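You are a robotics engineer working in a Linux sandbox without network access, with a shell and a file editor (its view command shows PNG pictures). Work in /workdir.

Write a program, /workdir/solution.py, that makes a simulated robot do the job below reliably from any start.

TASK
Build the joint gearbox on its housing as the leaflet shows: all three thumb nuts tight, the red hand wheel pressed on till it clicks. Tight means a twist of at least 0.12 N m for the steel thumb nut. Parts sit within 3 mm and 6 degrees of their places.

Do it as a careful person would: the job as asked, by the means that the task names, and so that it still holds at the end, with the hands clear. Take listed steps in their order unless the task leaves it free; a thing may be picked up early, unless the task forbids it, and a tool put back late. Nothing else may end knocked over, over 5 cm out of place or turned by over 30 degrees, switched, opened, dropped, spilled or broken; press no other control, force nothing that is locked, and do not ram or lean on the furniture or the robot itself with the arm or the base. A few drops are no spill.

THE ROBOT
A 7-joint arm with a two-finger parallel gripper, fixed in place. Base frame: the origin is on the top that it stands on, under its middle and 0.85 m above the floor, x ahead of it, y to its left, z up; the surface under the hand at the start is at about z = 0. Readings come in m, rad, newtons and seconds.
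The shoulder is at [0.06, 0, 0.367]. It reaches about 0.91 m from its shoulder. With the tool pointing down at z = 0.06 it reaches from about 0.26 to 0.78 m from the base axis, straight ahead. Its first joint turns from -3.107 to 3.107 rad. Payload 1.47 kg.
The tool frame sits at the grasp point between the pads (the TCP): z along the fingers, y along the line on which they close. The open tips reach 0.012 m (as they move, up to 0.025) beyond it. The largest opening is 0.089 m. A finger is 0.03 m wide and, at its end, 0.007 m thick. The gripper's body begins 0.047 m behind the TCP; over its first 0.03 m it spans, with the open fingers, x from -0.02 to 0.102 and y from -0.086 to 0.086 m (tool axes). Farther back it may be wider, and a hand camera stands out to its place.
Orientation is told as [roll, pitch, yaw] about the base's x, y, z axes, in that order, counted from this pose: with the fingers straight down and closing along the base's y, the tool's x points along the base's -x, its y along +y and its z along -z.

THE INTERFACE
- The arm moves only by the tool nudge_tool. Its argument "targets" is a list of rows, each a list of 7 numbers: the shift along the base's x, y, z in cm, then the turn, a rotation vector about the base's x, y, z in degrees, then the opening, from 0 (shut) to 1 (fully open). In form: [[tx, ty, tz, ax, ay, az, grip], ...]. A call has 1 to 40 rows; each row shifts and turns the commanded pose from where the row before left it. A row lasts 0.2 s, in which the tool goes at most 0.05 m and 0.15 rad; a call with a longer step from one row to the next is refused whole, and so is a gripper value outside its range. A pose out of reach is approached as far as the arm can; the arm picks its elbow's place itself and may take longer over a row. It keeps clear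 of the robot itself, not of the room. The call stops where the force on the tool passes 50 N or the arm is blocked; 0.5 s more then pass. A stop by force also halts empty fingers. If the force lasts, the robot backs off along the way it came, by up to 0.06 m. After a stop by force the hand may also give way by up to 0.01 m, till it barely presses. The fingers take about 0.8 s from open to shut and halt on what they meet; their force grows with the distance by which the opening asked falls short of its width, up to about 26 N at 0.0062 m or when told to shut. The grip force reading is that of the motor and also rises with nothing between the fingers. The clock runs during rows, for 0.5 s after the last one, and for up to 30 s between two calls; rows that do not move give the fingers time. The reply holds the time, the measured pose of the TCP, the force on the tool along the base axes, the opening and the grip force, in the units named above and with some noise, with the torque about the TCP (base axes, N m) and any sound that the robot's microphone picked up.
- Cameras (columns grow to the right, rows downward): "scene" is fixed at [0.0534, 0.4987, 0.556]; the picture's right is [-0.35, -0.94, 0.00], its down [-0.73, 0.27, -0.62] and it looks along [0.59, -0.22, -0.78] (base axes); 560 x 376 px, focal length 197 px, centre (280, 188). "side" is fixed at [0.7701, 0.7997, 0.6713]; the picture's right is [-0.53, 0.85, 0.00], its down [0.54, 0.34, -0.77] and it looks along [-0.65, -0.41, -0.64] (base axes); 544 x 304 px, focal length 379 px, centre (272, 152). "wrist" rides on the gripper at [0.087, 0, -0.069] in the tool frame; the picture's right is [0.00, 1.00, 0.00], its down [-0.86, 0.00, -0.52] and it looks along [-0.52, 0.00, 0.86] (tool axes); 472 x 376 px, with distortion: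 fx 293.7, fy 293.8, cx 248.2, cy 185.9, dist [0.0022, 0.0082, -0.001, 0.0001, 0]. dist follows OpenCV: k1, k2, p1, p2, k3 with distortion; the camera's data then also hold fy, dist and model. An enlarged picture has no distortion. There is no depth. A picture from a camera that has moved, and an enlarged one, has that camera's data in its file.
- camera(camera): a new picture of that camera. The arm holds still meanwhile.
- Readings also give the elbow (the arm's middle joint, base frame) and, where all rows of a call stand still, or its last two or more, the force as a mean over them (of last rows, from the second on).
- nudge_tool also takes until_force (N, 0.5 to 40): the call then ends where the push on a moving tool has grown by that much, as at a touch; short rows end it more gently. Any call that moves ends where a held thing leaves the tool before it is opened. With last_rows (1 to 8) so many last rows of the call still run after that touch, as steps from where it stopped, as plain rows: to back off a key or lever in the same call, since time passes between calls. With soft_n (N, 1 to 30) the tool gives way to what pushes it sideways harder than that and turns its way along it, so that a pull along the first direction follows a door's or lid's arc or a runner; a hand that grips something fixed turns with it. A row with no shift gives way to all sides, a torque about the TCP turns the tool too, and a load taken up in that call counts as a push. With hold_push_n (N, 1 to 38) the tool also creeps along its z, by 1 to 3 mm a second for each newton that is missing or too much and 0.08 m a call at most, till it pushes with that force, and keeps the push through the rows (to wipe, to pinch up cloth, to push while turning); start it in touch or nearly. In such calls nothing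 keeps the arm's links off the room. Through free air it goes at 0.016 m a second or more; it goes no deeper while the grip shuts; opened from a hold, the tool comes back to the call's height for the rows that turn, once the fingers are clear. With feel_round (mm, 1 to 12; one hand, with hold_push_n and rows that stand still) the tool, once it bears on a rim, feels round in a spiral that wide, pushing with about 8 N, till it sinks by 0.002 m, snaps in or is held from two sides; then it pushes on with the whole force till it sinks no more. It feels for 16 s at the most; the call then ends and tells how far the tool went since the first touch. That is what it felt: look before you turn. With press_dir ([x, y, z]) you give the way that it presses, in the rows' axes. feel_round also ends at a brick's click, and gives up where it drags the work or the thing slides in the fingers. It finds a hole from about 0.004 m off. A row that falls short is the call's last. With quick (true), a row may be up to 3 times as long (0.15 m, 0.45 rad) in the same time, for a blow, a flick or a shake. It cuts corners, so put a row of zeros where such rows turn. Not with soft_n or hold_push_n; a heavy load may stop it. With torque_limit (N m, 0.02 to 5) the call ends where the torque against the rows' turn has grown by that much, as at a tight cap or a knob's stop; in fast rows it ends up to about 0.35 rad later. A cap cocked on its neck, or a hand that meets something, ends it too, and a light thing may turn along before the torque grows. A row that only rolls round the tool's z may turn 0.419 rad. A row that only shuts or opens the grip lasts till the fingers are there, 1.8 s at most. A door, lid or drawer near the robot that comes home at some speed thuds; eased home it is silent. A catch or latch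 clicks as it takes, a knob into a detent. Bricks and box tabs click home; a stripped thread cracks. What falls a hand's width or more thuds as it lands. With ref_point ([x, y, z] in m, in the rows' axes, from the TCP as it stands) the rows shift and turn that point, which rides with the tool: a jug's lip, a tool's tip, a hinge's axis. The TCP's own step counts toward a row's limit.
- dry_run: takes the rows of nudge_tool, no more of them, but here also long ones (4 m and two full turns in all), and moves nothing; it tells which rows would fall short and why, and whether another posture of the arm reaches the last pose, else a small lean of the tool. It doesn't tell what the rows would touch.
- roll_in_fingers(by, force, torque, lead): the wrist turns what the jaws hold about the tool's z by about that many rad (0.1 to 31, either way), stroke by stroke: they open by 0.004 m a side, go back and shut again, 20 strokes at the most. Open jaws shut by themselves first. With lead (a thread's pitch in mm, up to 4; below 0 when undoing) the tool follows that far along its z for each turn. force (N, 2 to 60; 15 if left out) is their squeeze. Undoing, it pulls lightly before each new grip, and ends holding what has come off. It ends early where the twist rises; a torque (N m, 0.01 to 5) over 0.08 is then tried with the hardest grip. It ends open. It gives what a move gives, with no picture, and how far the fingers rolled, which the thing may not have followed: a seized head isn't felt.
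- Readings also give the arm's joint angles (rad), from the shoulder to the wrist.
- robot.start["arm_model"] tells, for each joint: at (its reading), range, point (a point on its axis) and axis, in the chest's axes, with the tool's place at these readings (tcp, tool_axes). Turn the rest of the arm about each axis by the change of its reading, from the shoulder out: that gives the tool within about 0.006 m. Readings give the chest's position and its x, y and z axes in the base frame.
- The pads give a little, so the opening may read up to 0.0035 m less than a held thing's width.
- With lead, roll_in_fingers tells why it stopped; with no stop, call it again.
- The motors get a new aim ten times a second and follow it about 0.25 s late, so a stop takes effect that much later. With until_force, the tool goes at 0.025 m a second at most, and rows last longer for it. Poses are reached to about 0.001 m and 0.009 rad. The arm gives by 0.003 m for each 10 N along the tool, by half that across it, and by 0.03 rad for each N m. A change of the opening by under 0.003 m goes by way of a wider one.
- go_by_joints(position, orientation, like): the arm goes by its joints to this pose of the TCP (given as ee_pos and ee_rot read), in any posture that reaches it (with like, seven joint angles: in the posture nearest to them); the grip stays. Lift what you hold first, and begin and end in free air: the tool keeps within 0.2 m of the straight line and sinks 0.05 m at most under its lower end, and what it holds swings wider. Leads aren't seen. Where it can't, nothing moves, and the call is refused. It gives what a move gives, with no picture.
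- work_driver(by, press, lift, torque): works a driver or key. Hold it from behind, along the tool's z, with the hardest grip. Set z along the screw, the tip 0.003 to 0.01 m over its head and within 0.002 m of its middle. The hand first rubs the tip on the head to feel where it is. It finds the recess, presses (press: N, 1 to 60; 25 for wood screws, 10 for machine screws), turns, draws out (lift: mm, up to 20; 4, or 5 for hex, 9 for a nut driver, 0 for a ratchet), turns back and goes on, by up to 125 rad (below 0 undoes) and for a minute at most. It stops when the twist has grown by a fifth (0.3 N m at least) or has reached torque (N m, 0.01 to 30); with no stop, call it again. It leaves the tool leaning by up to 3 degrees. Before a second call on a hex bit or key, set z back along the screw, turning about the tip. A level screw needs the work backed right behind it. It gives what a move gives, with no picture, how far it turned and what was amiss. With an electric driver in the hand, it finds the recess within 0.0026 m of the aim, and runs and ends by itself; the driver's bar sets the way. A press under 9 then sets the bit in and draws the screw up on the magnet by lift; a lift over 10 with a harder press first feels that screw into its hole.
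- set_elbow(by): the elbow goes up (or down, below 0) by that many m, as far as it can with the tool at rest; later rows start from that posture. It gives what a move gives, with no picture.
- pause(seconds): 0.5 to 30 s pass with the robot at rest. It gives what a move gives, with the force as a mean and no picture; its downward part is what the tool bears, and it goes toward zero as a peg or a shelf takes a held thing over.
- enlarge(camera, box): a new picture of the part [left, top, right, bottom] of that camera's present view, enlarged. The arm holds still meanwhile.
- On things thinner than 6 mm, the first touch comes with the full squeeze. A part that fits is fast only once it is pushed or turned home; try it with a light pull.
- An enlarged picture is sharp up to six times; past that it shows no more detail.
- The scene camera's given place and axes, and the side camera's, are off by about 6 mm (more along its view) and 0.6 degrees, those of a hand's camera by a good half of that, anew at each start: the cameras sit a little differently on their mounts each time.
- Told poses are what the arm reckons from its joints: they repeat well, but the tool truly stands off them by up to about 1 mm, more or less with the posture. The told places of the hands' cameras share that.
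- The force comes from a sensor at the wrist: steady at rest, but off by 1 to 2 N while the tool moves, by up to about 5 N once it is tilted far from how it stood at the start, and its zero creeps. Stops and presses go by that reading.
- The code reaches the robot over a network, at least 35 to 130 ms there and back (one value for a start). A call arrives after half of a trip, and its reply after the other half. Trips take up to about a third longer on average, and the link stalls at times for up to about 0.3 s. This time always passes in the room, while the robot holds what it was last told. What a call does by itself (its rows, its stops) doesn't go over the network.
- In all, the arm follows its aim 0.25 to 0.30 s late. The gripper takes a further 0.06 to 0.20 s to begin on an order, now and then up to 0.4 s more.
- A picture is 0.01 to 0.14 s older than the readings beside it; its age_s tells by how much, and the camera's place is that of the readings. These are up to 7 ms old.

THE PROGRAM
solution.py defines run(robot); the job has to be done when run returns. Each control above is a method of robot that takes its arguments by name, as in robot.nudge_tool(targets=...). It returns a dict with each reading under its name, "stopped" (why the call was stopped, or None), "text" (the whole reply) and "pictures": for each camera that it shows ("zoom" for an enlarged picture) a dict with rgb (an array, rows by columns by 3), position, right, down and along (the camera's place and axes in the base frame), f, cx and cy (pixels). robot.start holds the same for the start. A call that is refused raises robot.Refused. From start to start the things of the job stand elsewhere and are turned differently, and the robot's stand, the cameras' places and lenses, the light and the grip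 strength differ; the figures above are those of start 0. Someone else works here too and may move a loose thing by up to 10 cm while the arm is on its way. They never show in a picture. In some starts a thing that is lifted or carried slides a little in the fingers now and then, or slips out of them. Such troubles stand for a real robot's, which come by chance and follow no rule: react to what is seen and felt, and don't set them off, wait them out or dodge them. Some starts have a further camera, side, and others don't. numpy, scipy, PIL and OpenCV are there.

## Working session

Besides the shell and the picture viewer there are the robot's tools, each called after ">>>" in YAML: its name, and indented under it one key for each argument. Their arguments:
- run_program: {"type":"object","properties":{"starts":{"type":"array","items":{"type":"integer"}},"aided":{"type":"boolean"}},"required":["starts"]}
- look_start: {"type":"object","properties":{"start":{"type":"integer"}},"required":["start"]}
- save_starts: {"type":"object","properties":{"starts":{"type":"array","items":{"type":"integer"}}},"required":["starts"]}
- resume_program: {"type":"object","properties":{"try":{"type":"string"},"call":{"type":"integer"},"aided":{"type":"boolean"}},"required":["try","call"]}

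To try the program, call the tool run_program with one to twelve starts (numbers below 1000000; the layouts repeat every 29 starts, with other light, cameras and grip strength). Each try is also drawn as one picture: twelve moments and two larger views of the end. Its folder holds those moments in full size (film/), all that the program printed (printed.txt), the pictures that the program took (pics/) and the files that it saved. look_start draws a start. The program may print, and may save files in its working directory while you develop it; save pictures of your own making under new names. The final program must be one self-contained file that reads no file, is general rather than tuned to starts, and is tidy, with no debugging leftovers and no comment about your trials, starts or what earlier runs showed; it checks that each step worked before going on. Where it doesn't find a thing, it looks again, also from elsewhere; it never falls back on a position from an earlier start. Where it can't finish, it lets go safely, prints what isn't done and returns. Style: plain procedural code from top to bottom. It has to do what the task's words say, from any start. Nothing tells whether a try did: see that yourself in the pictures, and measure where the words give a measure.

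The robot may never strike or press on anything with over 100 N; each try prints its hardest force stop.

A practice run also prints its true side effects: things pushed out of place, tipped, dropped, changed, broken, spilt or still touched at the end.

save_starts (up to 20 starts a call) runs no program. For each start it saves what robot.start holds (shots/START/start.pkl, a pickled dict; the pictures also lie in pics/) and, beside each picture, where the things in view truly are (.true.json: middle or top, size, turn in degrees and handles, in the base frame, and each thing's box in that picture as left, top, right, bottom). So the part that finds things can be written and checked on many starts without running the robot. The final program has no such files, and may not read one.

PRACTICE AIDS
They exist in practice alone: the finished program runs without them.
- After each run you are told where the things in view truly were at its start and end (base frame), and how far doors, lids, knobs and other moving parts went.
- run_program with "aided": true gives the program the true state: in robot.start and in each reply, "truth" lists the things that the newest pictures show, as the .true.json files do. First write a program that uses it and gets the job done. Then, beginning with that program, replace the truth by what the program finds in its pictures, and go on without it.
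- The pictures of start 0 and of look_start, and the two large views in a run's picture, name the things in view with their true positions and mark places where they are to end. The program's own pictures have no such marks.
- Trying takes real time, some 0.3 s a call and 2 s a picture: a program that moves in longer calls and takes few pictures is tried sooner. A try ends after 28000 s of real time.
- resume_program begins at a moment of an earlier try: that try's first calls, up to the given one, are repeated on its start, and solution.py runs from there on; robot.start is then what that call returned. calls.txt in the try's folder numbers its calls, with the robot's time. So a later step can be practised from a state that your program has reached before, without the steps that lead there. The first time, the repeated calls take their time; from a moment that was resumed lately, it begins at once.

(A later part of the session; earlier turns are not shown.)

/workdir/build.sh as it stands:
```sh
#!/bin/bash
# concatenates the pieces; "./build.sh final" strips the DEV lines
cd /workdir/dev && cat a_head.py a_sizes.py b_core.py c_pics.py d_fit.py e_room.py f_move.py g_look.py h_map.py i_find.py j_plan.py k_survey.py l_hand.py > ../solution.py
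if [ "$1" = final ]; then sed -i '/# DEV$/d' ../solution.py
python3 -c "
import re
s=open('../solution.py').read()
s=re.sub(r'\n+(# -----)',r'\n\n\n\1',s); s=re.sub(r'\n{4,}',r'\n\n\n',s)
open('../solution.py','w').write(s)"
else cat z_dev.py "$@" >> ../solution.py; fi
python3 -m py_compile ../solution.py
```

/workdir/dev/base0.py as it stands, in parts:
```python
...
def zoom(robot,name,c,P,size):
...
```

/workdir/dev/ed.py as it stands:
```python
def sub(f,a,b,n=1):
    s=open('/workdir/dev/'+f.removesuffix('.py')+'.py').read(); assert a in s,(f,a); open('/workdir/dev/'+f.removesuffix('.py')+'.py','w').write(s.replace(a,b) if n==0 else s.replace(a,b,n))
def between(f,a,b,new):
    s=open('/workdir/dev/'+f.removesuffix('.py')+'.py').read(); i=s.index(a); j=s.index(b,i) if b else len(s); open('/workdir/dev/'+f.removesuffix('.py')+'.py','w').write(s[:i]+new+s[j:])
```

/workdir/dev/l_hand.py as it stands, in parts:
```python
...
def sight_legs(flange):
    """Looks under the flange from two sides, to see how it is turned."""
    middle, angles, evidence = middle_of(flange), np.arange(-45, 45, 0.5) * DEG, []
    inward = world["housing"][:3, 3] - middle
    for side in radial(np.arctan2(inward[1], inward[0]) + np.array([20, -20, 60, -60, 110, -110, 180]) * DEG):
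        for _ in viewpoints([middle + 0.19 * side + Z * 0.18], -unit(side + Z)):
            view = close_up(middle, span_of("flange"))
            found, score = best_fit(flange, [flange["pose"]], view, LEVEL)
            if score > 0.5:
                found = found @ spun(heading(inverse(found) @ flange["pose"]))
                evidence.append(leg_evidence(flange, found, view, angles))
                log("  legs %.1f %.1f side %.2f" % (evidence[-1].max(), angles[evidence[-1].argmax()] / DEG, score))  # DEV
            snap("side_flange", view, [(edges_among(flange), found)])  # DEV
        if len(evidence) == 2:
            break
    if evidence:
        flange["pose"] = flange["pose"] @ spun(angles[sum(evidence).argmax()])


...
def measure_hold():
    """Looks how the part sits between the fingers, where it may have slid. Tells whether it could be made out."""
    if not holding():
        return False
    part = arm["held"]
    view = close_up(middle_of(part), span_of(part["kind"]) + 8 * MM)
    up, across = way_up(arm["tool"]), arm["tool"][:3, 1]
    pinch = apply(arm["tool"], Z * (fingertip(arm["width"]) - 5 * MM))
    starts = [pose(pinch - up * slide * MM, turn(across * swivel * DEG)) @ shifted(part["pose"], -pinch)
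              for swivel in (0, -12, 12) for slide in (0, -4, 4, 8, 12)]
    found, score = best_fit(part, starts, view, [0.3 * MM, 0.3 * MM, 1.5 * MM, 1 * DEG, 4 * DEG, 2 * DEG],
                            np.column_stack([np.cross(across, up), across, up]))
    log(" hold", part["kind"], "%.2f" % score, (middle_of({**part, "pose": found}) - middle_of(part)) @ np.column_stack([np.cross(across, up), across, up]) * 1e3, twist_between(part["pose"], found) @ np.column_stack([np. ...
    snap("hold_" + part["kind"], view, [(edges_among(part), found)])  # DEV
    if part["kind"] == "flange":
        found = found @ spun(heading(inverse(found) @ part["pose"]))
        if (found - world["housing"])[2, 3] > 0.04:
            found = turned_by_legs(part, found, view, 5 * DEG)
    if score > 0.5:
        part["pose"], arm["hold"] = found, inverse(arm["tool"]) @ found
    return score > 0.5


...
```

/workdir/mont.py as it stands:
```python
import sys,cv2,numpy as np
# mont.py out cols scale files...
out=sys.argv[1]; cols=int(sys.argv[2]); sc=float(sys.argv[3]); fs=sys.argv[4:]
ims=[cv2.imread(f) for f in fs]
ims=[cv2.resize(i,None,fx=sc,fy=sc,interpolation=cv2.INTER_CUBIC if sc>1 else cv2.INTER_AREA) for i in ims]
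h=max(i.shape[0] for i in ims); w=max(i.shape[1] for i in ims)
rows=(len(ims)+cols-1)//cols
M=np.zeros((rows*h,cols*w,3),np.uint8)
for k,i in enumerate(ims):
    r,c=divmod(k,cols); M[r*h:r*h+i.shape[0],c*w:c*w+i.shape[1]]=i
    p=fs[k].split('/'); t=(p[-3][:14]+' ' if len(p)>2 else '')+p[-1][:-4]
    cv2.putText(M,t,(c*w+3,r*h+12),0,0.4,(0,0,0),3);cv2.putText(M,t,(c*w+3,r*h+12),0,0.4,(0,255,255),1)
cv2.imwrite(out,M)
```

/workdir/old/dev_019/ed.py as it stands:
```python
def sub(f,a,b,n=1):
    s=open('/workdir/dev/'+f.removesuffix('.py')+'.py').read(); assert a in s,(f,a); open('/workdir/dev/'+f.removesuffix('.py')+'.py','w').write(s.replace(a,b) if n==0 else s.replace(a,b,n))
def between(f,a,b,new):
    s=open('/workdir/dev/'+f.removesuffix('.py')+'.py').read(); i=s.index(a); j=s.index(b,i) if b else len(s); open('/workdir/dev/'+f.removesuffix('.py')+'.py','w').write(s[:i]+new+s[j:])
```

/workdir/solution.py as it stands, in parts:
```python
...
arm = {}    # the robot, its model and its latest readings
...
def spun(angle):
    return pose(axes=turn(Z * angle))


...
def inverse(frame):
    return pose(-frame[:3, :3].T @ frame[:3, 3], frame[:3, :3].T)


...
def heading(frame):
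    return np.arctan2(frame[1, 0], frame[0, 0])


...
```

```bash
cd /workdir && cat > /tmp/e.py <<'E'
exec(open('/workdir/dev/ed.py').read())
sub('l_hand.py','''    if part["kind"] == "flange":
        found = found @ spun(heading(inverse(found) @ part["pose"]))
        if (found''','''    if score < 0.62:
        return False
    if part["kind"] == "flange":
        found = found @ spun(heading(inverse(found) @ part["pose"]))
        if (found''')
sub('l_hand.py','''    if score > 0.5:
        part["pose"], arm["hold"] = found, inverse(arm["tool"]) @ found
    return score > 0.5
''','''    part["pose"], arm["hold"] = found, inverse(arm["tool"]) @ found
    return True
''')
E
python3 /tmp/e.py && ./build.sh final && mkdir -p old/dev_020 && cp dev/*.py old/dev_020/ && diff runs/019_start11929/solution.py solution.py; grep -c DEV solution.py
```

```text
1775a1776,1777
>     if score < 0.62:
>         return False
1780,1782c1782,1783
<     if score > 0.5:
<         part["pose"], arm["hold"] = found, inverse(arm["tool"]) @ found
<     return score > 0.5
---
>     part["pose"], arm["hold"] = found, inverse(arm["tool"]) @ found
>     return True
0
```

>>> run_program:
  starts: [52524,78438,35745,68029,59893,19057,75902,48511,27880,65001,68707,13047]
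  aided: false

```text
start 52524: the program ran to its end; ended at 925 s after 669 calls; force stops 0; side effects: none; picture: runs/020_start52524/film.png
truly, at the start (base frame, m): red cam shaft middle [0.121, 0.547, 0.027], turned -86.0 degrees; ball bearing middle [0.149, 0.307, 0.024], turned 151.0 degrees; brass roller middle [0.209, 0.599, 0.028], turned -135.0 degrees; brass roller middle [0.375, 0.479, 0.028], turned -63.0 degrees; brass roller middle [0.388, 0.628, 0.01], turned -49.0 degrees; brass roller middle [0.367, 0.525, 0.028], turned -61.0 degrees; brass roller middle [0.339, 0.631, 0.007], turned 0.0 degrees; brass roller middle [0.161, 0.351, 0.028], turned 172.0 degrees; brass roller middle [0.356, 0.557, 0.028], turned 57.0 degrees; brass roller middle [0.19, 0.543, 0.028], turned -20.0 degrees; brass roller middle [0.301, 0.489, 0.028], turned 149.0 degrees; blue lobed disc middle [0.197, 0.165, 0.028], turned -70.0 degrees; cover ring middle [0.32, 0.075, 0.03], turned -90.0 degrees; yellow output flange middle [0.195, 0.055, 0.037], turned -90.0 degrees; steel thumb nut middle [0.183, 0.634, 0.007], turned -106.0 degrees; steel thumb nut middle [0.271, 0.635, 0.007], turned 3.0 degrees
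truly, at the end (base frame, m): red cam shaft middle [0.269, 0.31, 0.065], turned 1.0 degrees; ball bearing middle [0.269, 0.31, 0.044], turned 137.0 degrees; brass roller middle [0.317, 0.31, 0.048], turned -150.0 degrees; brass roller middle [0.274, 0.258, 0.048], turned -75.0 degrees; brass roller middle [0.275, 0.361, 0.048], turned -108.0 degrees; brass roller middle [0.217, 0.327, 0.048], turned -73.0 degrees; brass roller middle [0.305, 0.343, 0.048], turned -5.0 degrees; brass roller middle [0.239, 0.265, 0.048], turned 171.0 degrees; brass roller middle [0.24, 0.355, 0.048], turned 60.0 degrees; brass roller middle [0.305, 0.276, 0.048], turned -56.0 degrees; brass roller middle [0.217, 0.292, 0.048], turned 153.0 degrees; blue lobed disc middle [0.268, 0.309, 0.048], turned -90.0 degrees; cover ring middle [0.266, 0.309, 0.062], turned -50.0 degrees; yellow output flange middle [0.266, 0.31, 0.059], turned -91.0 degrees; steel thumb nut middle [0.317, 0.31, 0.073], turned -76.0 degrees; steel thumb nut middle [0.24, 0.355, 0.073], turned 33.0 degrees
The gearbox is built.

start 78438: the program ran to its end; ended at 1037 s after 744 calls; force stops 0; side effects: none; picture: runs/020_start78438/film.png
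truly, at the start (base frame, m): red cam shaft middle [0.377, 0.351, 0.045], turned -140.0 degrees; ball bearing middle [0.131, 0.424, 0.016], turned -73.0 degrees; brass roller middle [0.125, 0.35, 0.01], turned 86.0 degrees; brass roller middle [0.247, 0.66, 0.028], turned -97.0 degrees; brass roller middle [0.169, 0.34, 0.028], turned 58.0 degrees; brass roller middle [0.412, 0.368, 0.01], turned -6.0 degrees; brass roller middle [0.175, 0.683, 0.01], turned -35.0 degrees; brass roller middle [0.179, 0.556, 0.028], turned -74.0 degrees; brass roller middle [0.124, 0.465, 0.01], turned 162.0 degrees; brass roller middle [0.123, 0.631, 0.01], turned 101.0 degrees; brass roller middle [0.363, 0.692, 0.007], turned 21.0 degrees; blue lobed disc middle [0.197, 0.215, 0.028], turned -70.0 degrees; cover ring middle [0.32, 0.125, 0.03], turned -90.0 degrees; yellow output flange middle [0.195, 0.105, 0.037], turned -90.0 degrees; steel thumb nut middle [0.261, 0.514, 0.025], turned 23.0 degrees; steel thumb nut middle [0.391, 0.694, 0.007], turned -170.0 degrees
truly, at the end (base frame, m): red cam shaft middle [0.269, 0.36, 0.065], turned 1.0 degrees; ball bearing middle [0.269, 0.36, 0.044], turned -160.0 degrees; brass roller middle [0.317, 0.36, 0.048], turned -114.0 degrees; brass roller middle [0.216, 0.343, 0.048], turned 73.0 degrees; brass roller middle [0.274, 0.309, 0.048], turned 9.0 degrees; brass roller middle [0.305, 0.393, 0.048], turned -49.0 degrees; brass roller middle [0.216, 0.378, 0.048], turned -101.0 degrees; brass roller middle [0.305, 0.326, 0.048], turned 113.0 degrees; brass roller middle [0.24, 0.405, 0.048], turned 105.0 degrees; brass roller middle [0.274, 0.411, 0.048], turned 32.0 degrees; blue lobed disc middle [0.268, 0.36, 0.048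], turned -90.0 degrees; cover ring middle [0.265, 0.36, 0.062], turned -50.0 degrees; yellow output flange middle [0.266, 0.36, 0.059], turned -91.0 degrees; steel thumb nut middle [0.239, 0.315, 0.073], turned 17.0 degrees; steel thumb nut middle [0.239, 0.405, 0.073], turned -155.0 degrees; steel thumb nut middle [0.317, 0.36, 0.073], turned 47.0 degrees
The gearbox is built.

start 35745: the program ran to its end; ended at 895 s after 645 calls; force stops 0; side effects: none; picture: runs/020_start35745/film.png
truly, at the start (base frame, m): red cam shaft middle [0.173, 0.682, 0.027], turned 92.0 degrees; ball bearing middle [0.08, 0.275, 0.006], turned -167.0 degrees; brass roller middle [0.403, 0.388, 0.01], turned 173.0 degrees; brass roller middle [0.12, 0.454, 0.01], turned 87.0 degrees; brass roller middle [0.425, 0.679, 0.01], turned 117.0 degrees; brass roller middle [0.378, 0.464, 0.028], turned -26.0 degrees; brass roller middle [0.307, 0.688, 0.01], turned -70.0 degrees; brass roller middle [0.303, 0.547, 0.028], turned -29.0 degrees; brass roller middle [0.37, 0.691, 0.01], turned -53.0 degrees; brass roller middle [0.239, 0.664, 0.028], turned -155.0 degrees; brass roller middle [0.267, 0.498, 0.028], turned 105.0 degrees; blue lobed disc middle [0.129, 0.38, 0.025], turned 0.0 degrees; cover ring middle [0.32, 0.125, 0.03], turned -90.0 degrees; yellow output flange middle [0.195, 0.105, 0.037], turned -90.0 degrees; steel thumb nut middle [0.402, 0.612, 0.007], turned 11.0 degrees; steel thumb nut middle [0.124, 0.699, 0.007], turned 162.0 degrees
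truly, at the end (base frame, m): red cam shaft middle [0.268, 0.361, 0.065], turned 0.0 degrees; ball bearing middle [0.268, 0.361, 0.044], turned 163.0 degrees; brass roller middle [0.274, 0.309, 0.048], turned -174.0 degrees; brass roller middle [0.274, 0.412, 0.048], turned 172.0 degrees; brass roller middle [0.216, 0.343, 0.048], turned -21.0 degrees; brass roller middle [0.239, 0.406, 0.048], turned 155.0 degrees; brass roller middle [0.305, 0.394, 0.048], turned 66.0 degrees; brass roller middle [0.317, 0.361, 0.048], turned -172.0 degrees; blue lobed disc middle [0.268, 0.361, 0.048], turned -90.0 degrees; cover ring middle [0.265, 0.361, 0.062], turned -50.0 degrees; yellow output flange middle [0.265, 0.361, 0.059], turned -91.0 degrees; steel thumb nut middle [0.317, 0.36, 0.073], turned 10.0 degrees; steel thumb nut middle [0.239, 0.406, 0.073], turned 117.0 degrees; steel thumb nut middle [0.239, 0.316, 0.073], turned -162.0 degrees; red hand wheel middle [0.265, 0.361, 0.088], turned -106.0 degrees; gearbox housing middle [0.265, 0.361, 0.049], turned -90.0 degrees
The gearbox is built.

start 68029: the program ran to its end; ended at 968 s after 732 calls; force stops 0; side effects: none; picture: runs/020_start68029/film.png
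truly, at the start (base frame, m): red cam shaft middle [0.099, 0.291, 0.027], turned 156.0 degrees; ball bearing middle [0.289, 0.29, 0.024], turned -71.0 degrees; brass roller middle [0.155, 0.532, 0.028], turned -44.0 degrees; brass roller middle [0.094, 0.402, 0.01], turned 155.0 degrees; brass roller middle [0.35, 0.616, 0.028], turned 120.0 degrees; brass roller middle [0.404, 0.496, 0.007], turned -85.0 degrees; brass roller middle [0.277, 0.718, 0.028], turned 157.0 degrees; brass roller middle [0.163, 0.716, 0.028], turned 114.0 degrees; brass roller middle [0.135, 0.746, 0.01], turned 90.0 degrees; brass roller middle [0.161, 0.429, 0.028], turned -54.0 degrees; brass roller middle [0.107, 0.645, 0.01], turned -136.0 degrees; blue lobed disc middle [0.197, 0.265, 0.028], turned -70.0 degrees; cover ring middle [0.32, 0.175, 0.03], turned -90.0 degrees; yellow output flange middle [0.195, 0.155, 0.037], turned -90.0 degrees; steel thumb nut middle [0.235, 0.69, 0.025], turned 116.0 degrees; steel thumb nut middle [0.381, 0.539, 0.025], turned 67.0 degrees
truly, at the end (base frame, m): red cam shaft middle [0.268, 0.41, 0.065], turned -1.0 degrees; ball bearing middle [0.268, 0.409, 0.044], turned -58.0 degrees; brass roller middle [0.274, 0.358, 0.048], turned -44.0 degrees; brass roller middle [0.216, 0.392, 0.048], turned 156.0 degrees; brass roller middle [0.305, 0.376, 0.048], turned 104.0 degrees; brass roller middle [0.305, 0.443, 0.048], turned -119.0 degrees; brass roller middle [0.239, 0.455, 0.048], turned 37.0 degrees; brass roller middle [0.318, 0.409, 0.048], turned 86.0 degrees; brass roller middle [0.274, 0.461, 0.048], turned -136.0 degrees; brass roller middle [0.239, 0.364, 0.048], turned -69.0 degrees; brass roller middle [0.216, 0.428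, 0.048], turned -156.0 degrees; blue lobed disc middle [0.268, 0.409, 0.048], turned -89.0 degrees; cover ring middle [0.265, 0.41, 0.062], turned -50.0 degrees; yellow output flange middle [0.266, 0.41, 0.059], turned -91.0 degrees; steel thumb nut middle [0.239, 0.455, 0.073], turned 116.0 degrees; steel thumb nut middle [0.317, 0.409, 0.073], turned 68.0 degrees
The gearbox is built.

start 59893: the program ran to its end; ended at 1096 s after 788 calls; force stops 0; side effects: none; picture: runs/020_start59893/film.png
truly, at the start (base frame, m): red cam shaft middle [0.078, 0.675, 0.027], turned 134.0 degrees; ball bearing middle [0.407, 0.434, 0.016], turned 93.0 degrees; brass roller middle [0.365, 0.705, 0.028], turned 147.0 degrees; brass roller middle [0.082, 0.575, 0.01], turned -30.0 degrees; brass roller middle [0.167, 0.756, 0.01], turned 117.0 degrees; brass roller middle [0.406, 0.609, 0.007], turned -72.0 degrees; brass roller middle [0.128, 0.555, 0.01], turned 132.0 degrees; brass roller middle [0.387, 0.348, 0.028], turned -152.0 degrees; brass roller middle [0.126, 0.478, 0.007], turned 89.0 degrees; brass roller middle [0.419, 0.691, 0.01], turned -90.0 degrees; brass roller middle [0.105, 0.475, 0.01], turned -36.0 degrees; blue lobed disc middle [0.076, 0.318, 0.01], turned 130.0 degrees; cover ring middle [0.32, 0.175, 0.03], turned -90.0 degrees; yellow output flange middle [0.195, 0.155, 0.037], turned -90.0 degrees; steel thumb nut middle [0.381, 0.524, 0.025], turned -16.0 degrees; steel thumb nut middle [0.248, 0.734, 0.007], turned 50.0 degrees
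truly, at the end (base frame, m): red cam shaft middle [0.268, 0.41, 0.065], turned 1.0 degrees; ball bearing middle [0.268, 0.41, 0.044], turned -107.0 degrees; brass roller middle [0.239, 0.455, 0.048], turned 28.0 degrees; brass roller middle [0.217, 0.428, 0.048], turned -53.0 degrees; brass roller middle [0.275, 0.461, 0.048], turned 32.0 degrees; brass roller middle [0.305, 0.443, 0.048], turned -24.0 degrees; brass roller middle [0.216, 0.392, 0.048], turned 148.0 degrees; brass roller middle [0.239, 0.365, 0.048], turned -90.0 degrees; brass roller middle [0.306, 0.377, 0.048], turned 136.0 degrees; brass roller middle [0.317, 0.41, 0.048], turned -144.0 degrees; brass roller middle [0.274, 0.359, 0.048], turned -58.0 degrees; blue lobed disc middle [0.269, 0.41, 0.048], turned 90.0 degrees; cover ring middle [0.266, 0.409, 0.062], turned -10.0 degrees; yellow output flange middle [0.265, 0.411, 0.059], turned -91.0 degrees; steel thumb nut middle [0.239, 0.365, 0.073], turned -15.0 degrees; steel thumb nut middle [0.317, 0.41, 0.073], turned 71.0 degrees
The gearbox is built.

start 19057: the program ran to its end; ended at 992 s after 727 calls; force stops 0; side effects: none; picture: runs/020_start19057/film.png
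truly, at the start (base frame, m): red cam shaft middle [0.424, 0.453, 0.009], turned 87.0 degrees; ball bearing middle [0.357, 0.187, 0.024], turned -113.0 degrees; brass roller middle [0.107, 0.65, 0.01], turned 44.0 degrees; brass roller middle [0.126, 0.433, 0.007], turned 89.0 degrees; brass roller middle [0.152, 0.341, 0.028], turned 1.0 degrees; brass roller middle [0.148, 0.493, 0.028], turned -15.0 degrees; brass roller middle [0.182, 0.405, 0.028], turned -84.0 degrees; brass roller middle [0.252, 0.454, 0.028], turned 14.0 degrees; brass roller middle [0.178, 0.634, 0.007], turned -164.0 degrees; brass roller middle [0.328, 0.637, 0.01], turned 58.0 degrees; brass roller middle [0.281, 0.639, 0.01], turned -133.0 degrees; blue lobed disc middle [0.197, 0.165, 0.028], turned -70.0 degrees; cover ring middle [0.32, 0.075, 0.03], turned -90.0 degrees; yellow output flange middle [0.195, 0.055, 0.037], turned -90.0 degrees; steel thumb nut middle [0.428, 0.557, 0.007], turned -154.0 degrees; steel thumb nut middle [0.3, 0.575, 0.025], turned -172.0 degrees
truly, at the end (base frame, m): red cam shaft middle [0.268, 0.31, 0.065], turned 0.0 degrees; ball bearing middle [0.268, 0.31, 0.044], turned -83.0 degrees; brass roller middle [0.274, 0.361, 0.048], turned 8.0 degrees; brass roller middle [0.239, 0.355, 0.048], turned 139.0 degrees; brass roller middle [0.239, 0.265, 0.048], turned -9.0 degrees; brass roller middle [0.216, 0.328, 0.048], turned -21.0 degrees; brass roller middle [0.216, 0.292, 0.048], turned -86.0 degrees; brass roller middle [0.273, 0.259, 0.048], turned 13.0 degrees; brass roller middle [0.305, 0.343, 0.048], turned 135.0 degrees; brass roller middle [0.317, 0.31, 0.048], turned 71.0 degrees; brass roller middle [0.304, 0.276, 0.048],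 turned -101.0 degrees; blue lobed disc middle [0.268, 0.31, 0.048], turned -90.0 degrees; cover ring middle [0.265, 0.31, 0.062], turned -50.0 degrees; yellow output flange middle [0.265, 0.31, 0.059], turned -90.0 degrees; steel thumb nut middle [0.317, 0.31, 0.073], turned -148.0 degrees; steel thumb nut middle [0.239, 0.355, 0.073], turned -164.0 degrees
The gearbox is built.

start 75902: the program ran to its end; ended at 950 s after 708 calls; force stops 0; side effects: none; picture: runs/020_start75902/film.png
truly, at the start (base frame, m): red cam shaft middle [0.386, 0.245, 0.045], turned 110.0 degrees; ball bearing middle [0.264, -0.031, 0.006], turned -142.0 degrees; brass roller middle [0.408, 0.364, 0.01], turned -84.0 degrees; brass roller middle [0.12, 0.619, 0.01], turned 85.0 degrees; brass roller middle [0.289, 0.439, 0.028], turned -19.0 degrees; brass roller middle [0.38, 0.37, 0.028], turned 168.0 degrees; brass roller middle [0.162, 0.619, 0.028], turned 169.0 degrees; brass roller middle [0.202, 0.658, 0.01], turned 125.0 degrees; brass roller middle [0.113, 0.576, 0.01], turned 161.0 degrees; brass roller middle [0.4, 0.455, 0.007], turned 91.0 degrees; brass roller middle [0.37, 0.564, 0.028], turned -101.0 degrees; blue lobed disc middle [0.197, 0.165, 0.028], turned -70.0 degrees; cover ring middle [0.32, 0.075, 0.03], turned -90.0 degrees; yellow output flange middle [0.195, 0.055, 0.037], turned -90.0 degrees; steel thumb nut middle [0.167, 0.506, 0.025], turned -105.0 degrees; steel thumb nut middle [0.169, 0.457, 0.025], turned 140.0 degrees
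truly, at the end (base frame, m): red cam shaft middle [0.268, 0.31, 0.065], turned 0.0 degrees; ball bearing middle [0.268, 0.31, 0.044], turned -54.0 degrees; brass roller middle [0.274, 0.259, 0.048], turned -72.0 degrees; brass roller middle [0.274, 0.361, 0.048], turned 58.0 degrees; brass roller middle [0.216, 0.293, 0.048], turned -38.0 degrees; brass roller middle [0.239, 0.266, 0.048], turned 168.0 degrees; brass roller middle [0.317, 0.31, 0.048], turned 135.0 degrees; brass roller middle [0.305, 0.344, 0.048], turned 93.0 degrees; brass roller middle [0.305, 0.277, 0.048], turned 120.0 degrees; brass roller middle [0.239, 0.356, 0.048], turned 137.0 degrees; brass roller middle [0.216, 0.329, 0.048], turned -121.0 degrees; blue lobed disc middle [0.268, 0.31, 0.048], turned -90.0 degrees; cover ring middle [0.266, 0.31, 0.062], turned -50.0 degrees; yellow output flange middle [0.265, 0.311, 0.059], turned -90.0 degrees; steel thumb nut middle [0.239, 0.356, 0.073], turned -120.0 degrees; steel thumb nut middle [0.239, 0.265, 0.073], turned 130.0 degrees
The gearbox is built.

start 48511: the program ran to its end; ended at 891 s after 665 calls; force stops 0; side effects: none; picture: runs/020_start48511/film.png
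truly, at the start (base frame, m): red cam shaft middle [0.105, 0.566, 0.009], turned 94.0 degrees; ball bearing middle [0.384, 0.256, 0.024], turned -140.0 degrees; brass roller middle [0.082, 0.329, 0.01], turned -38.0 degrees; brass roller middle [0.098, 0.293, 0.01], turned 96.0 degrees; brass roller middle [0.411, 0.435, 0.01], turned 119.0 degrees; brass roller middle [0.373, 0.381, 0.028], turned -163.0 degrees; brass roller middle [0.35, 0.636, 0.01], turned 129.0 degrees; brass roller middle [0.137, 0.647, 0.01], turned -103.0 degrees; brass roller middle [0.146, 0.586, 0.028], turned -94.0 degrees; brass roller middle [0.122, 0.457, 0.007], turned -91.0 degrees; brass roller middle [0.143, 0.416, 0.028], turned -163.0 degrees; blue lobed disc middle [0.197, 0.165, 0.028], turned -70.0 degrees; cover ring middle [0.32, 0.075, 0.03], turned -90.0 degrees; yellow output flange middle [0.195, 0.055, 0.037], turned -90.0 degrees; steel thumb nut middle [0.245, 0.492, 0.025], turned 17.0 degrees; steel thumb nut middle [0.406, 0.587, 0.01], turned -52.0 degrees
truly, at the end (base frame, m): red cam shaft middle [0.269, 0.31, 0.065], turned -2.0 degrees; ball bearing middle [0.269, 0.31, 0.044], turned -113.0 degrees; brass roller middle [0.217, 0.328, 0.048], turned -64.0 degrees; brass roller middle [0.275, 0.259, 0.048], turned 57.0 degrees; brass roller middle [0.306, 0.277, 0.048], turned 110.0 degrees; brass roller middle [0.239, 0.265, 0.048], turned -161.0 degrees; brass roller middle [0.275, 0.362, 0.048], turned 151.0 degrees; brass roller middle [0.306, 0.343, 0.048], turned -139.0 degrees; brass roller middle [0.318, 0.31, 0.048], turned -122.0 degrees; brass roller middle [0.24, 0.355, 0.048], turned -45.0 degrees; brass roller middle [0.217, 0.293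, 0.048], turned 173.0 degrees; blue lobed disc middle [0.268, 0.31, 0.048], turned -90.0 degrees; cover ring middle [0.266, 0.31, 0.062], turned -50.0 degrees; yellow output flange middle [0.266, 0.311, 0.059], turned -90.0 degrees; steel thumb nut middle [0.24, 0.265, 0.073], turned 2.0 degrees; steel thumb nut middle [0.318, 0.31, 0.073], turned 173.0 degrees
The gearbox is built.

start 27880: the program ran to its end; ended at 979 s after 744 calls; force stops 0; side effects: none; picture: runs/020_start27880/film.png
truly, at the start (base frame, m): red cam shaft middle [0.343, 0.542, 0.045], turned 42.0 degrees; ball bearing middle [0.369, 0.443, 0.024], turned 93.0 degrees; brass roller middle [0.1, 0.609, 0.01], turned -58.0 degrees; brass roller middle [0.109, 0.357, 0.01], turned -141.0 degrees; brass roller middle [0.299, 0.425, 0.028], turned -155.0 degrees; brass roller middle [0.41, 0.392, 0.01], turned 132.0 degrees; brass roller middle [0.109, 0.657, 0.01], turned -30.0 degrees; brass roller middle [0.131, 0.389, 0.01], turned 87.0 degrees; brass roller middle [0.265, 0.635, 0.007], turned -180.0 degrees; brass roller middle [0.332, 0.64, 0.01], turned 153.0 degrees; brass roller middle [0.304, 0.166, 0.028], turned 18.0 degrees; blue lobed disc middle [0.125, 0.278, 0.024], turned -94.0 degrees; cover ring middle [0.32, 0.075, 0.03], turned -90.0 degrees; yellow output flange middle [0.195, 0.055, 0.037], turned -90.0 degrees; steel thumb nut middle [0.187, 0.575, 0.025], turned -116.0 degrees; steel thumb nut middle [0.366, 0.388, 0.025], turned -89.0 degrees
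truly, at the end (base frame, m): red cam shaft middle [0.268, 0.31, 0.065], turned 0.0 degrees; ball bearing middle [0.269, 0.31, 0.044], turned 97.0 degrees; brass roller middle [0.317, 0.31, 0.048], turned -83.0 degrees; brass roller middle [0.305, 0.277, 0.048], turned -157.0 degrees; brass roller middle [0.216, 0.328, 0.048], turned 155.0 degrees; brass roller middle [0.274, 0.361, 0.048], turned -65.0 degrees; brass roller middle [0.305, 0.343, 0.048], turned 161.0 degrees; brass roller middle [0.239, 0.356, 0.048], turned -177.0 degrees; brass roller middle [0.239, 0.265, 0.048], turned 17.0 degrees; blue lobed disc middle [0.268, 0.31, 0.048], turned 180.0 degrees; cover ring middle [0.265, 0.31, 0.062], turned -50.0 degrees; yellow output flange middle [0.266, 0.31, 0.059], turned -91.0 degrees; steel thumb nut middle [0.239, 0.355, 0.073], turned -115.0 degrees; steel thumb nut middle [0.239, 0.265, 0.073], turned -83.0 degrees; steel thumb nut middle [0.317, 0.31, 0.073], turned 90.0 degrees; red hand wheel middle [0.265, 0.31, 0.088], turned 133.0 degrees
The gearbox is built.

start 65001: the program ran to its end; ended at 1062 s after 765 calls; force stops 0; side effects: none; picture: runs/020_start65001/film.png
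truly, at the start (base frame, m): red cam shaft middle [0.316, 0.503, 0.045], turned -172.0 degrees; ball bearing middle [0.357, 0.401, 0.006], turned -11.0 degrees; brass roller middle [0.219, 0.542, 0.028], turned -176.0 degrees; brass roller middle [0.073, 0.547, 0.01], turned -167.0 degrees; brass roller middle [0.051, 0.349, 0.01], turned 147.0 degrees; brass roller middle [0.194, 0.73, 0.007], turned 0.0 degrees; brass roller middle [0.184, 0.595, 0.028], turned 83.0 degrees; brass roller middle [0.139, 0.776, 0.01], turned 34.0 degrees; brass roller middle [0.061, 0.397, 0.01], turned -84.0 degrees; brass roller middle [0.049, 0.702, 0.01], turned 4.0 degrees; brass roller middle [0.313, 0.456, 0.028], turned -59.0 degrees; blue lobed disc middle [0.147, 0.265, 0.028], turned -70.0 degrees; cover ring middle [0.27, 0.175, 0.03], turned -90.0 degrees; yellow output flange middle [0.078, 0.458, 0.027], turned 169.0 degrees; steel thumb nut middle [0.354, 0.554, 0.007], turned -177.0 degrees; steel thumb nut middle [0.319, 0.699, 0.025], turned 38.0 degrees
truly, at the end (base frame, m): red cam shaft middle [0.219, 0.411, 0.065], turned 0.0 degrees; ball bearing middle [0.218, 0.411, 0.044], turned 9.0 degrees; brass roller middle [0.224, 0.36, 0.048], turned 164.0 degrees; brass roller middle [0.268, 0.411, 0.048], turned 149.0 degrees; brass roller middle [0.255, 0.377, 0.048], turned 99.0 degrees; brass roller middle [0.224, 0.461, 0.048], turned 17.0 degrees; brass roller middle [0.167, 0.428, 0.048], turned 95.0 degrees; brass roller middle [0.255, 0.444, 0.048], turned -73.0 degrees; brass roller middle [0.166, 0.393, 0.048], turned -100.0 degrees; brass roller middle [0.189, 0.456, 0.048], turned -20.0 degrees; brass roller middle [0.189, 0.365, 0.048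], turned -67.0 degrees; blue lobed disc middle [0.218, 0.411, 0.048], turned -90.0 degrees; cover ring middle [0.215, 0.41, 0.062], turned -50.0 degrees; yellow output flange middle [0.216, 0.411, 0.059], turned 91.0 degrees; steel thumb nut middle [0.189, 0.366, 0.073], turned -167.0 degrees; steel thumb nut middle [0.189, 0.456, 0.073], turned 122.0 degrees
The gearbox is built.

start 68707: the program ran to its end; ended at 970 s after 729 calls; force stops 0; side effects: none; picture: runs/020_start68707/film.png
truly, at the start (base frame, m): red cam shaft middle [0.3, 0.549, 0.045], turned 21.0 degrees; ball bearing middle [0.142, 0.476, 0.024], turned 6.0 degrees; brass roller middle [0.125, 0.714, 0.01], turned -147.0 degrees; brass roller middle [0.404, 0.513, 0.01], turned 107.0 degrees; brass roller middle [0.129, 0.556, 0.01], turned -14.0 degrees; brass roller middle [0.205, 0.567, 0.028], turned -20.0 degrees; brass roller middle [0.085, 0.47, 0.01], turned 156.0 degrees; brass roller middle [0.126, 0.394, 0.01], turned 70.0 degrees; brass roller middle [0.148, 0.743, 0.01], turned -170.0 degrees; brass roller middle [0.366, 0.522, 0.028], turned 156.0 degrees; brass roller middle [0.301, 0.743, 0.007], turned 179.0 degrees; blue lobed disc middle [0.197, 0.265, 0.028], turned -70.0 degrees; cover ring middle [0.32, 0.175, 0.03], turned -90.0 degrees; yellow output flange middle [0.195, 0.155, 0.037], turned -90.0 degrees; steel thumb nut middle [0.369, 0.406, 0.025], turned 57.0 degrees; steel thumb nut middle [0.38, 0.618, 0.025], turned -59.0 degrees
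truly, at the end (base frame, m): red cam shaft middle [0.268, 0.41, 0.065], turned 1.0 degrees; ball bearing middle [0.268, 0.41, 0.044], turned -8.0 degrees; brass roller middle [0.317, 0.41, 0.048], turned 154.0 degrees; brass roller middle [0.305, 0.376, 0.048], turned 115.0 degrees; brass roller middle [0.216, 0.392, 0.048], turned -11.0 degrees; brass roller middle [0.305, 0.443, 0.048], turned -180.0 degrees; brass roller middle [0.274, 0.358, 0.048], turned 138.0 degrees; brass roller middle [0.275, 0.461, 0.048], turned 65.0 degrees; blue lobed disc middle [0.268, 0.409, 0.048], turned -90.0 degrees; cover ring middle [0.265, 0.409, 0.062], turned -50.0 degrees; yellow output flange middle [0.265, 0.41, 0.059], turned -90.0 degrees; steel thumb nut middle [0.239, 0.365, 0.073], turned 58.0 degrees; steel thumb nut middle [0.317, 0.41, 0.073], turned -74.0 degrees; steel thumb nut middle [0.239, 0.455, 0.073], turned -88.0 degrees; red hand wheel middle [0.265, 0.41, 0.088], turned 174.0 degrees; gearbox housing middle [0.265, 0.41, 0.049], turned -90.0 degrees
The gearbox is built.

start 13047: the program ran to its end; ended at 889 s after 634 calls; force stops 0; side effects: none; picture: runs/020_start13047/film.png
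truly, at the start (base frame, m): red cam shaft middle [0.111, 0.468, 0.027], turned -9.0 degrees; ball bearing middle [0.29, 0.283, 0.024], turned -143.0 degrees; brass roller middle [0.239, 0.51, 0.028], turned -125.0 degrees; brass roller middle [0.207, 0.524, 0.028], turned 12.0 degrees; brass roller middle [0.291, 0.567, 0.028], turned -11.0 degrees; brass roller middle [0.157, 0.497, 0.028], turned 82.0 degrees; brass roller middle [0.218, 0.783, 0.01], turned -128.0 degrees; brass roller middle [0.114, 0.316, 0.01], turned 116.0 degrees; brass roller middle [0.203, 0.612, 0.028], turned -93.0 degrees; brass roller middle [0.379, 0.346, 0.028], turned -83.0 degrees; brass roller middle [0.112, 0.692, 0.01], turned 174.0 degrees; blue lobed disc middle [0.197, 0.265, 0.028], turned -70.0 degrees; cover ring middle [0.32, 0.175, 0.03], turned -90.0 degrees; yellow output flange middle [0.195, 0.155, 0.037], turned -90.0 degrees; steel thumb nut middle [0.326, 0.594, 0.025], turned -74.0 degrees; steel thumb nut middle [0.252, 0.702, 0.025], turned -31.0 degrees
truly, at the end (base frame, m): red cam shaft middle [0.268, 0.411, 0.065], turned -1.0 degrees; ball bearing middle [0.268, 0.41, 0.044], turned -129.0 degrees; brass roller middle [0.216, 0.392, 0.048], turned -5.0 degrees; brass roller middle [0.239, 0.365, 0.048], turned 3.0 degrees; brass roller middle [0.217, 0.428, 0.048], turned -35.0 degrees; brass roller middle [0.305, 0.377, 0.048], turned 80.0 degrees; brass roller middle [0.317, 0.41, 0.048], turned 93.0 degrees; brass roller middle [0.239, 0.455, 0.048], turned -122.0 degrees; brass roller middle [0.274, 0.359, 0.048], turned -80.0 degrees; brass roller middle [0.305, 0.444, 0.048], turned 133.0 degrees; blue lobed disc middle [0.268, 0.411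, 0.048], turned -90.0 degrees; cover ring middle [0.265, 0.411, 0.062], turned -50.0 degrees; yellow output flange middle [0.265, 0.411, 0.059], turned -91.0 degrees; steel thumb nut middle [0.239, 0.366, 0.073], turned -74.0 degrees; steel thumb nut middle [0.317, 0.41, 0.073], turned -46.0 degrees; steel thumb nut middle [0.239, 0.456, 0.073], turned -74.0 degrees
The gearbox is built.
```

```bash
cd /workdir; cmp solution.py runs/020_start13047/solution.py && echo same; python3 - <<'E'
import glob,os,cv2,numpy as np
last=[]; before=[]
for d in sorted(glob.glob('runs/020_*')):
    fs=sorted(glob.glob(d+'/pics/*.png'),key=lambda f:int(os.path.basename(f).split('_')[0]))
    last.append([f for f in fs if 'zoom' in f][-2])
    num=[int(os.path.basename(f).split('_')[0]) for f in fs]
    L=[l.split() for l in open(d+'/calls.txt') if l[0].isdigit()]
    s=''.join({'nudge_tool':'n','enlarge':'e','camera':'C','go_by_joints':'g'}.get(l[-1],'?') for l in L)
    cams=[k for k,c in enumerate(s) if c=='C']
    firsts=[b for a,b in zip(cams,cams[1:]) if b-a>11 and b>150]
    print(d[9:],[(k,s[s.rfind('e',0,k):k]) for k in firsts])
    W=[k for k,f in enumerate(fs) if 'wrist' in f]
    before+=[fs[b-1] for a,b in zip(W,W[1:]) if num[b]-num[a]>11 and num[b]>185]
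os.system('python3 mont.py /tmp/m7.png 6 0.5 '+' '.join(last))
os.system('python3 mont.py /tmp/m8.png 8 0.38 '+' '.join(before))
E
```

```text
same
start13047 [(287, 'egn')]
start19057 [(173, 'ennnnnnnnnngn'), (472, 'ennnnnnnnnngn')]
start27880 [(249, 'egn'), (437, 'ennnnngn'), (475, 'enggnnnnnnngn')]
start35745 [(309, 'egn')]
start48511 [(530, 'ennnnnnnnnngn')]
start52524 [(410, 'ennnnnnnnnnngn')]
start59893 [(204, 'ennnnnnnnnngn'), (304, 'egn'), (476, 'ennnnnnnnnngn')]
start65001 [(438, 'egn'), (480, 'ennnnnnnnnngn')]
start68029 [(304, 'egn'), (347, 'ennnnnnnnnnngn'), (678, 'egn')]
start68707 [(408, 'ennnn?nngn'), (470, 'ennnnnnnnnnngn')]
start75902 [(193, 'egn'), (381, 'ennnnnnnnnngn')]
start78438 [(443, 'ennnnnnnnnnnngnnnnnnnngn'), (489, 'ennnnnnnnnnngn')]
```

View /tmp/m7.png

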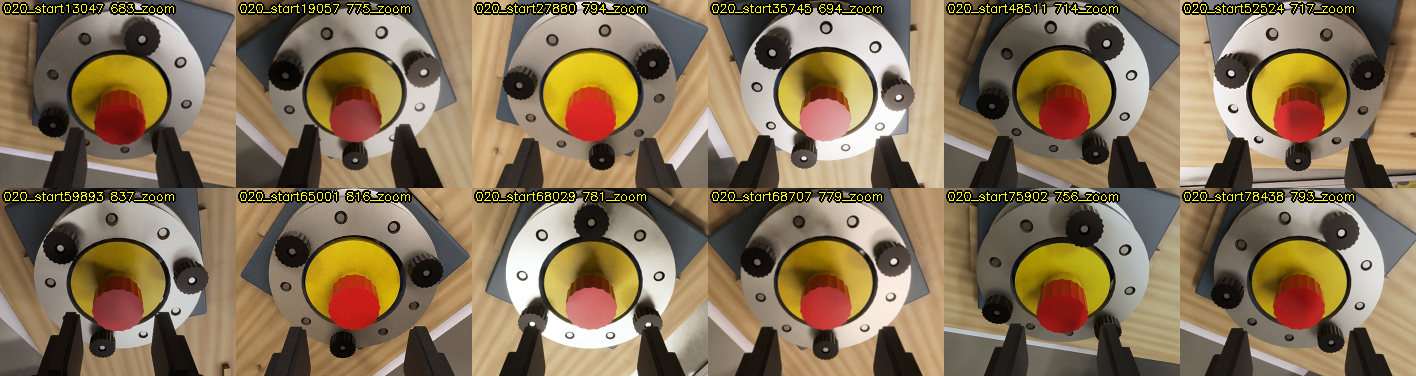

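View /tmp/m8.png

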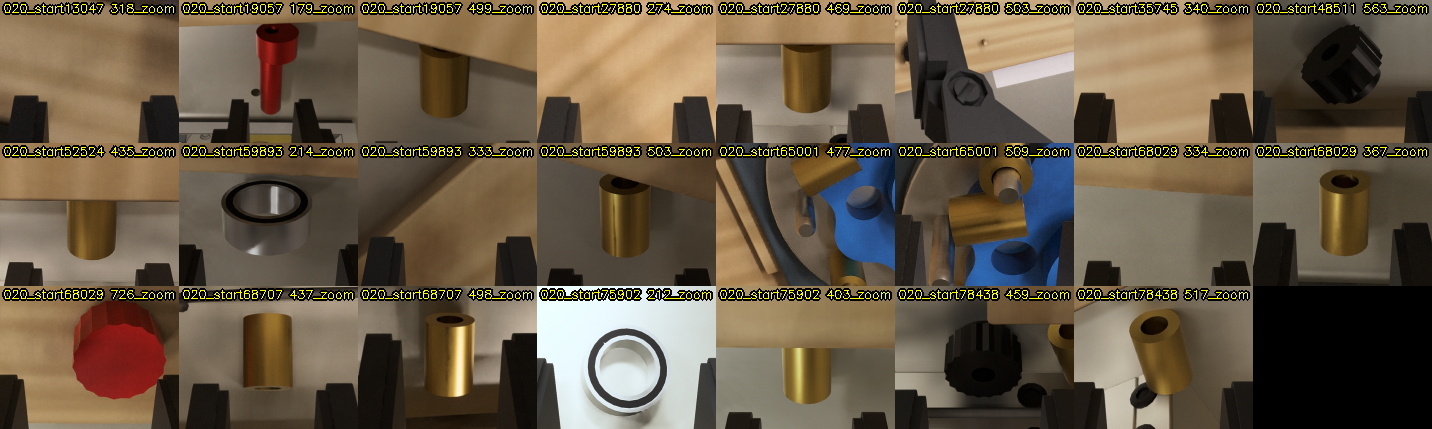

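```bash
cd /workdir && python3 - <<'E'
import glob,os
fs=sorted(glob.glob('runs/020_start68029/pics/*zoom.png'),key=lambda f:int(os.path.basename(f).split('_')[0]))
k=[i for i,f in enumerate(fs) if '/726_' in f][0]
os.system('python3 mont.py /tmp/m9.png 6 0.45 '+' '.join(fs[k-5:k+1]))
E
grep -nE "open\(|pickle|environ|truth|DEV|import " solution.py; grep -n "print(" solution.py; grep -niE "trial|earlier run|practice|layout" solution.py; sed -n 1,12p solution.py; wc -l solution.py
```

```text
9:from functools import lru_cache, reduce
11:import cv2
12:import numpy as np
13:from scipy import ndimage
14:from scipy.spatial import cKDTree
15:from scipy.spatial.transform import Rotation
2174:            print("A move was refused:", refusal)
2192:    print("Not done: " + ", ".join(undone) if undone else "The gearbox is built.")
"""Builds the joint gearbox on its housing, in the order of the leaflet.

The hand camera first finds the board, the parts and the things round them. Then each part in turn is taken, measured
in the fingers, put on by sight and feel, and inspected. A part that is lost on the way is looked for again.

Lengths are in metres, angles in radians. A pose is a 4 x 4 matrix; a part's own frame has its origin in the middle
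of its underside and z along its axis.
"""
from functools import lru_cache, reduce

import cv2
import numpy as np
2192 solution.py
```

View /tmp/m9.png

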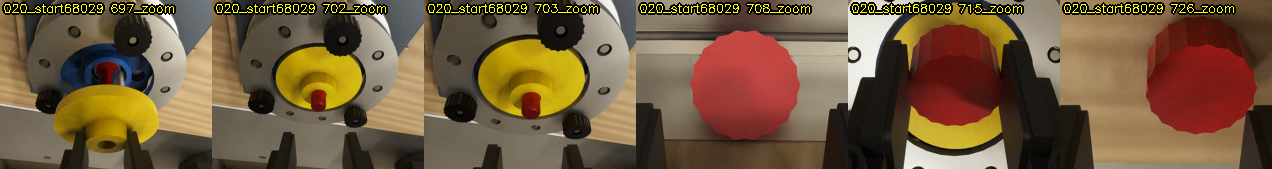

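```bash
cd /workdir && ls -la solution.py && python3 -c "import ast;ast.parse(open('solution.py').read());print('parses')" && wc -l solution.py && grep -nE "open\(|pickle|truth|imwrite|\.save\(|DEV" solution.py | head; ls old | tail -5
```

```text
-rw-r--r-- 1 agent agent 110486 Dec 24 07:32 solution.py
parses
2192 solution.py
t_plan.py
x_collect.py
x_nut.py
x_survey.py
z_dev.py
```

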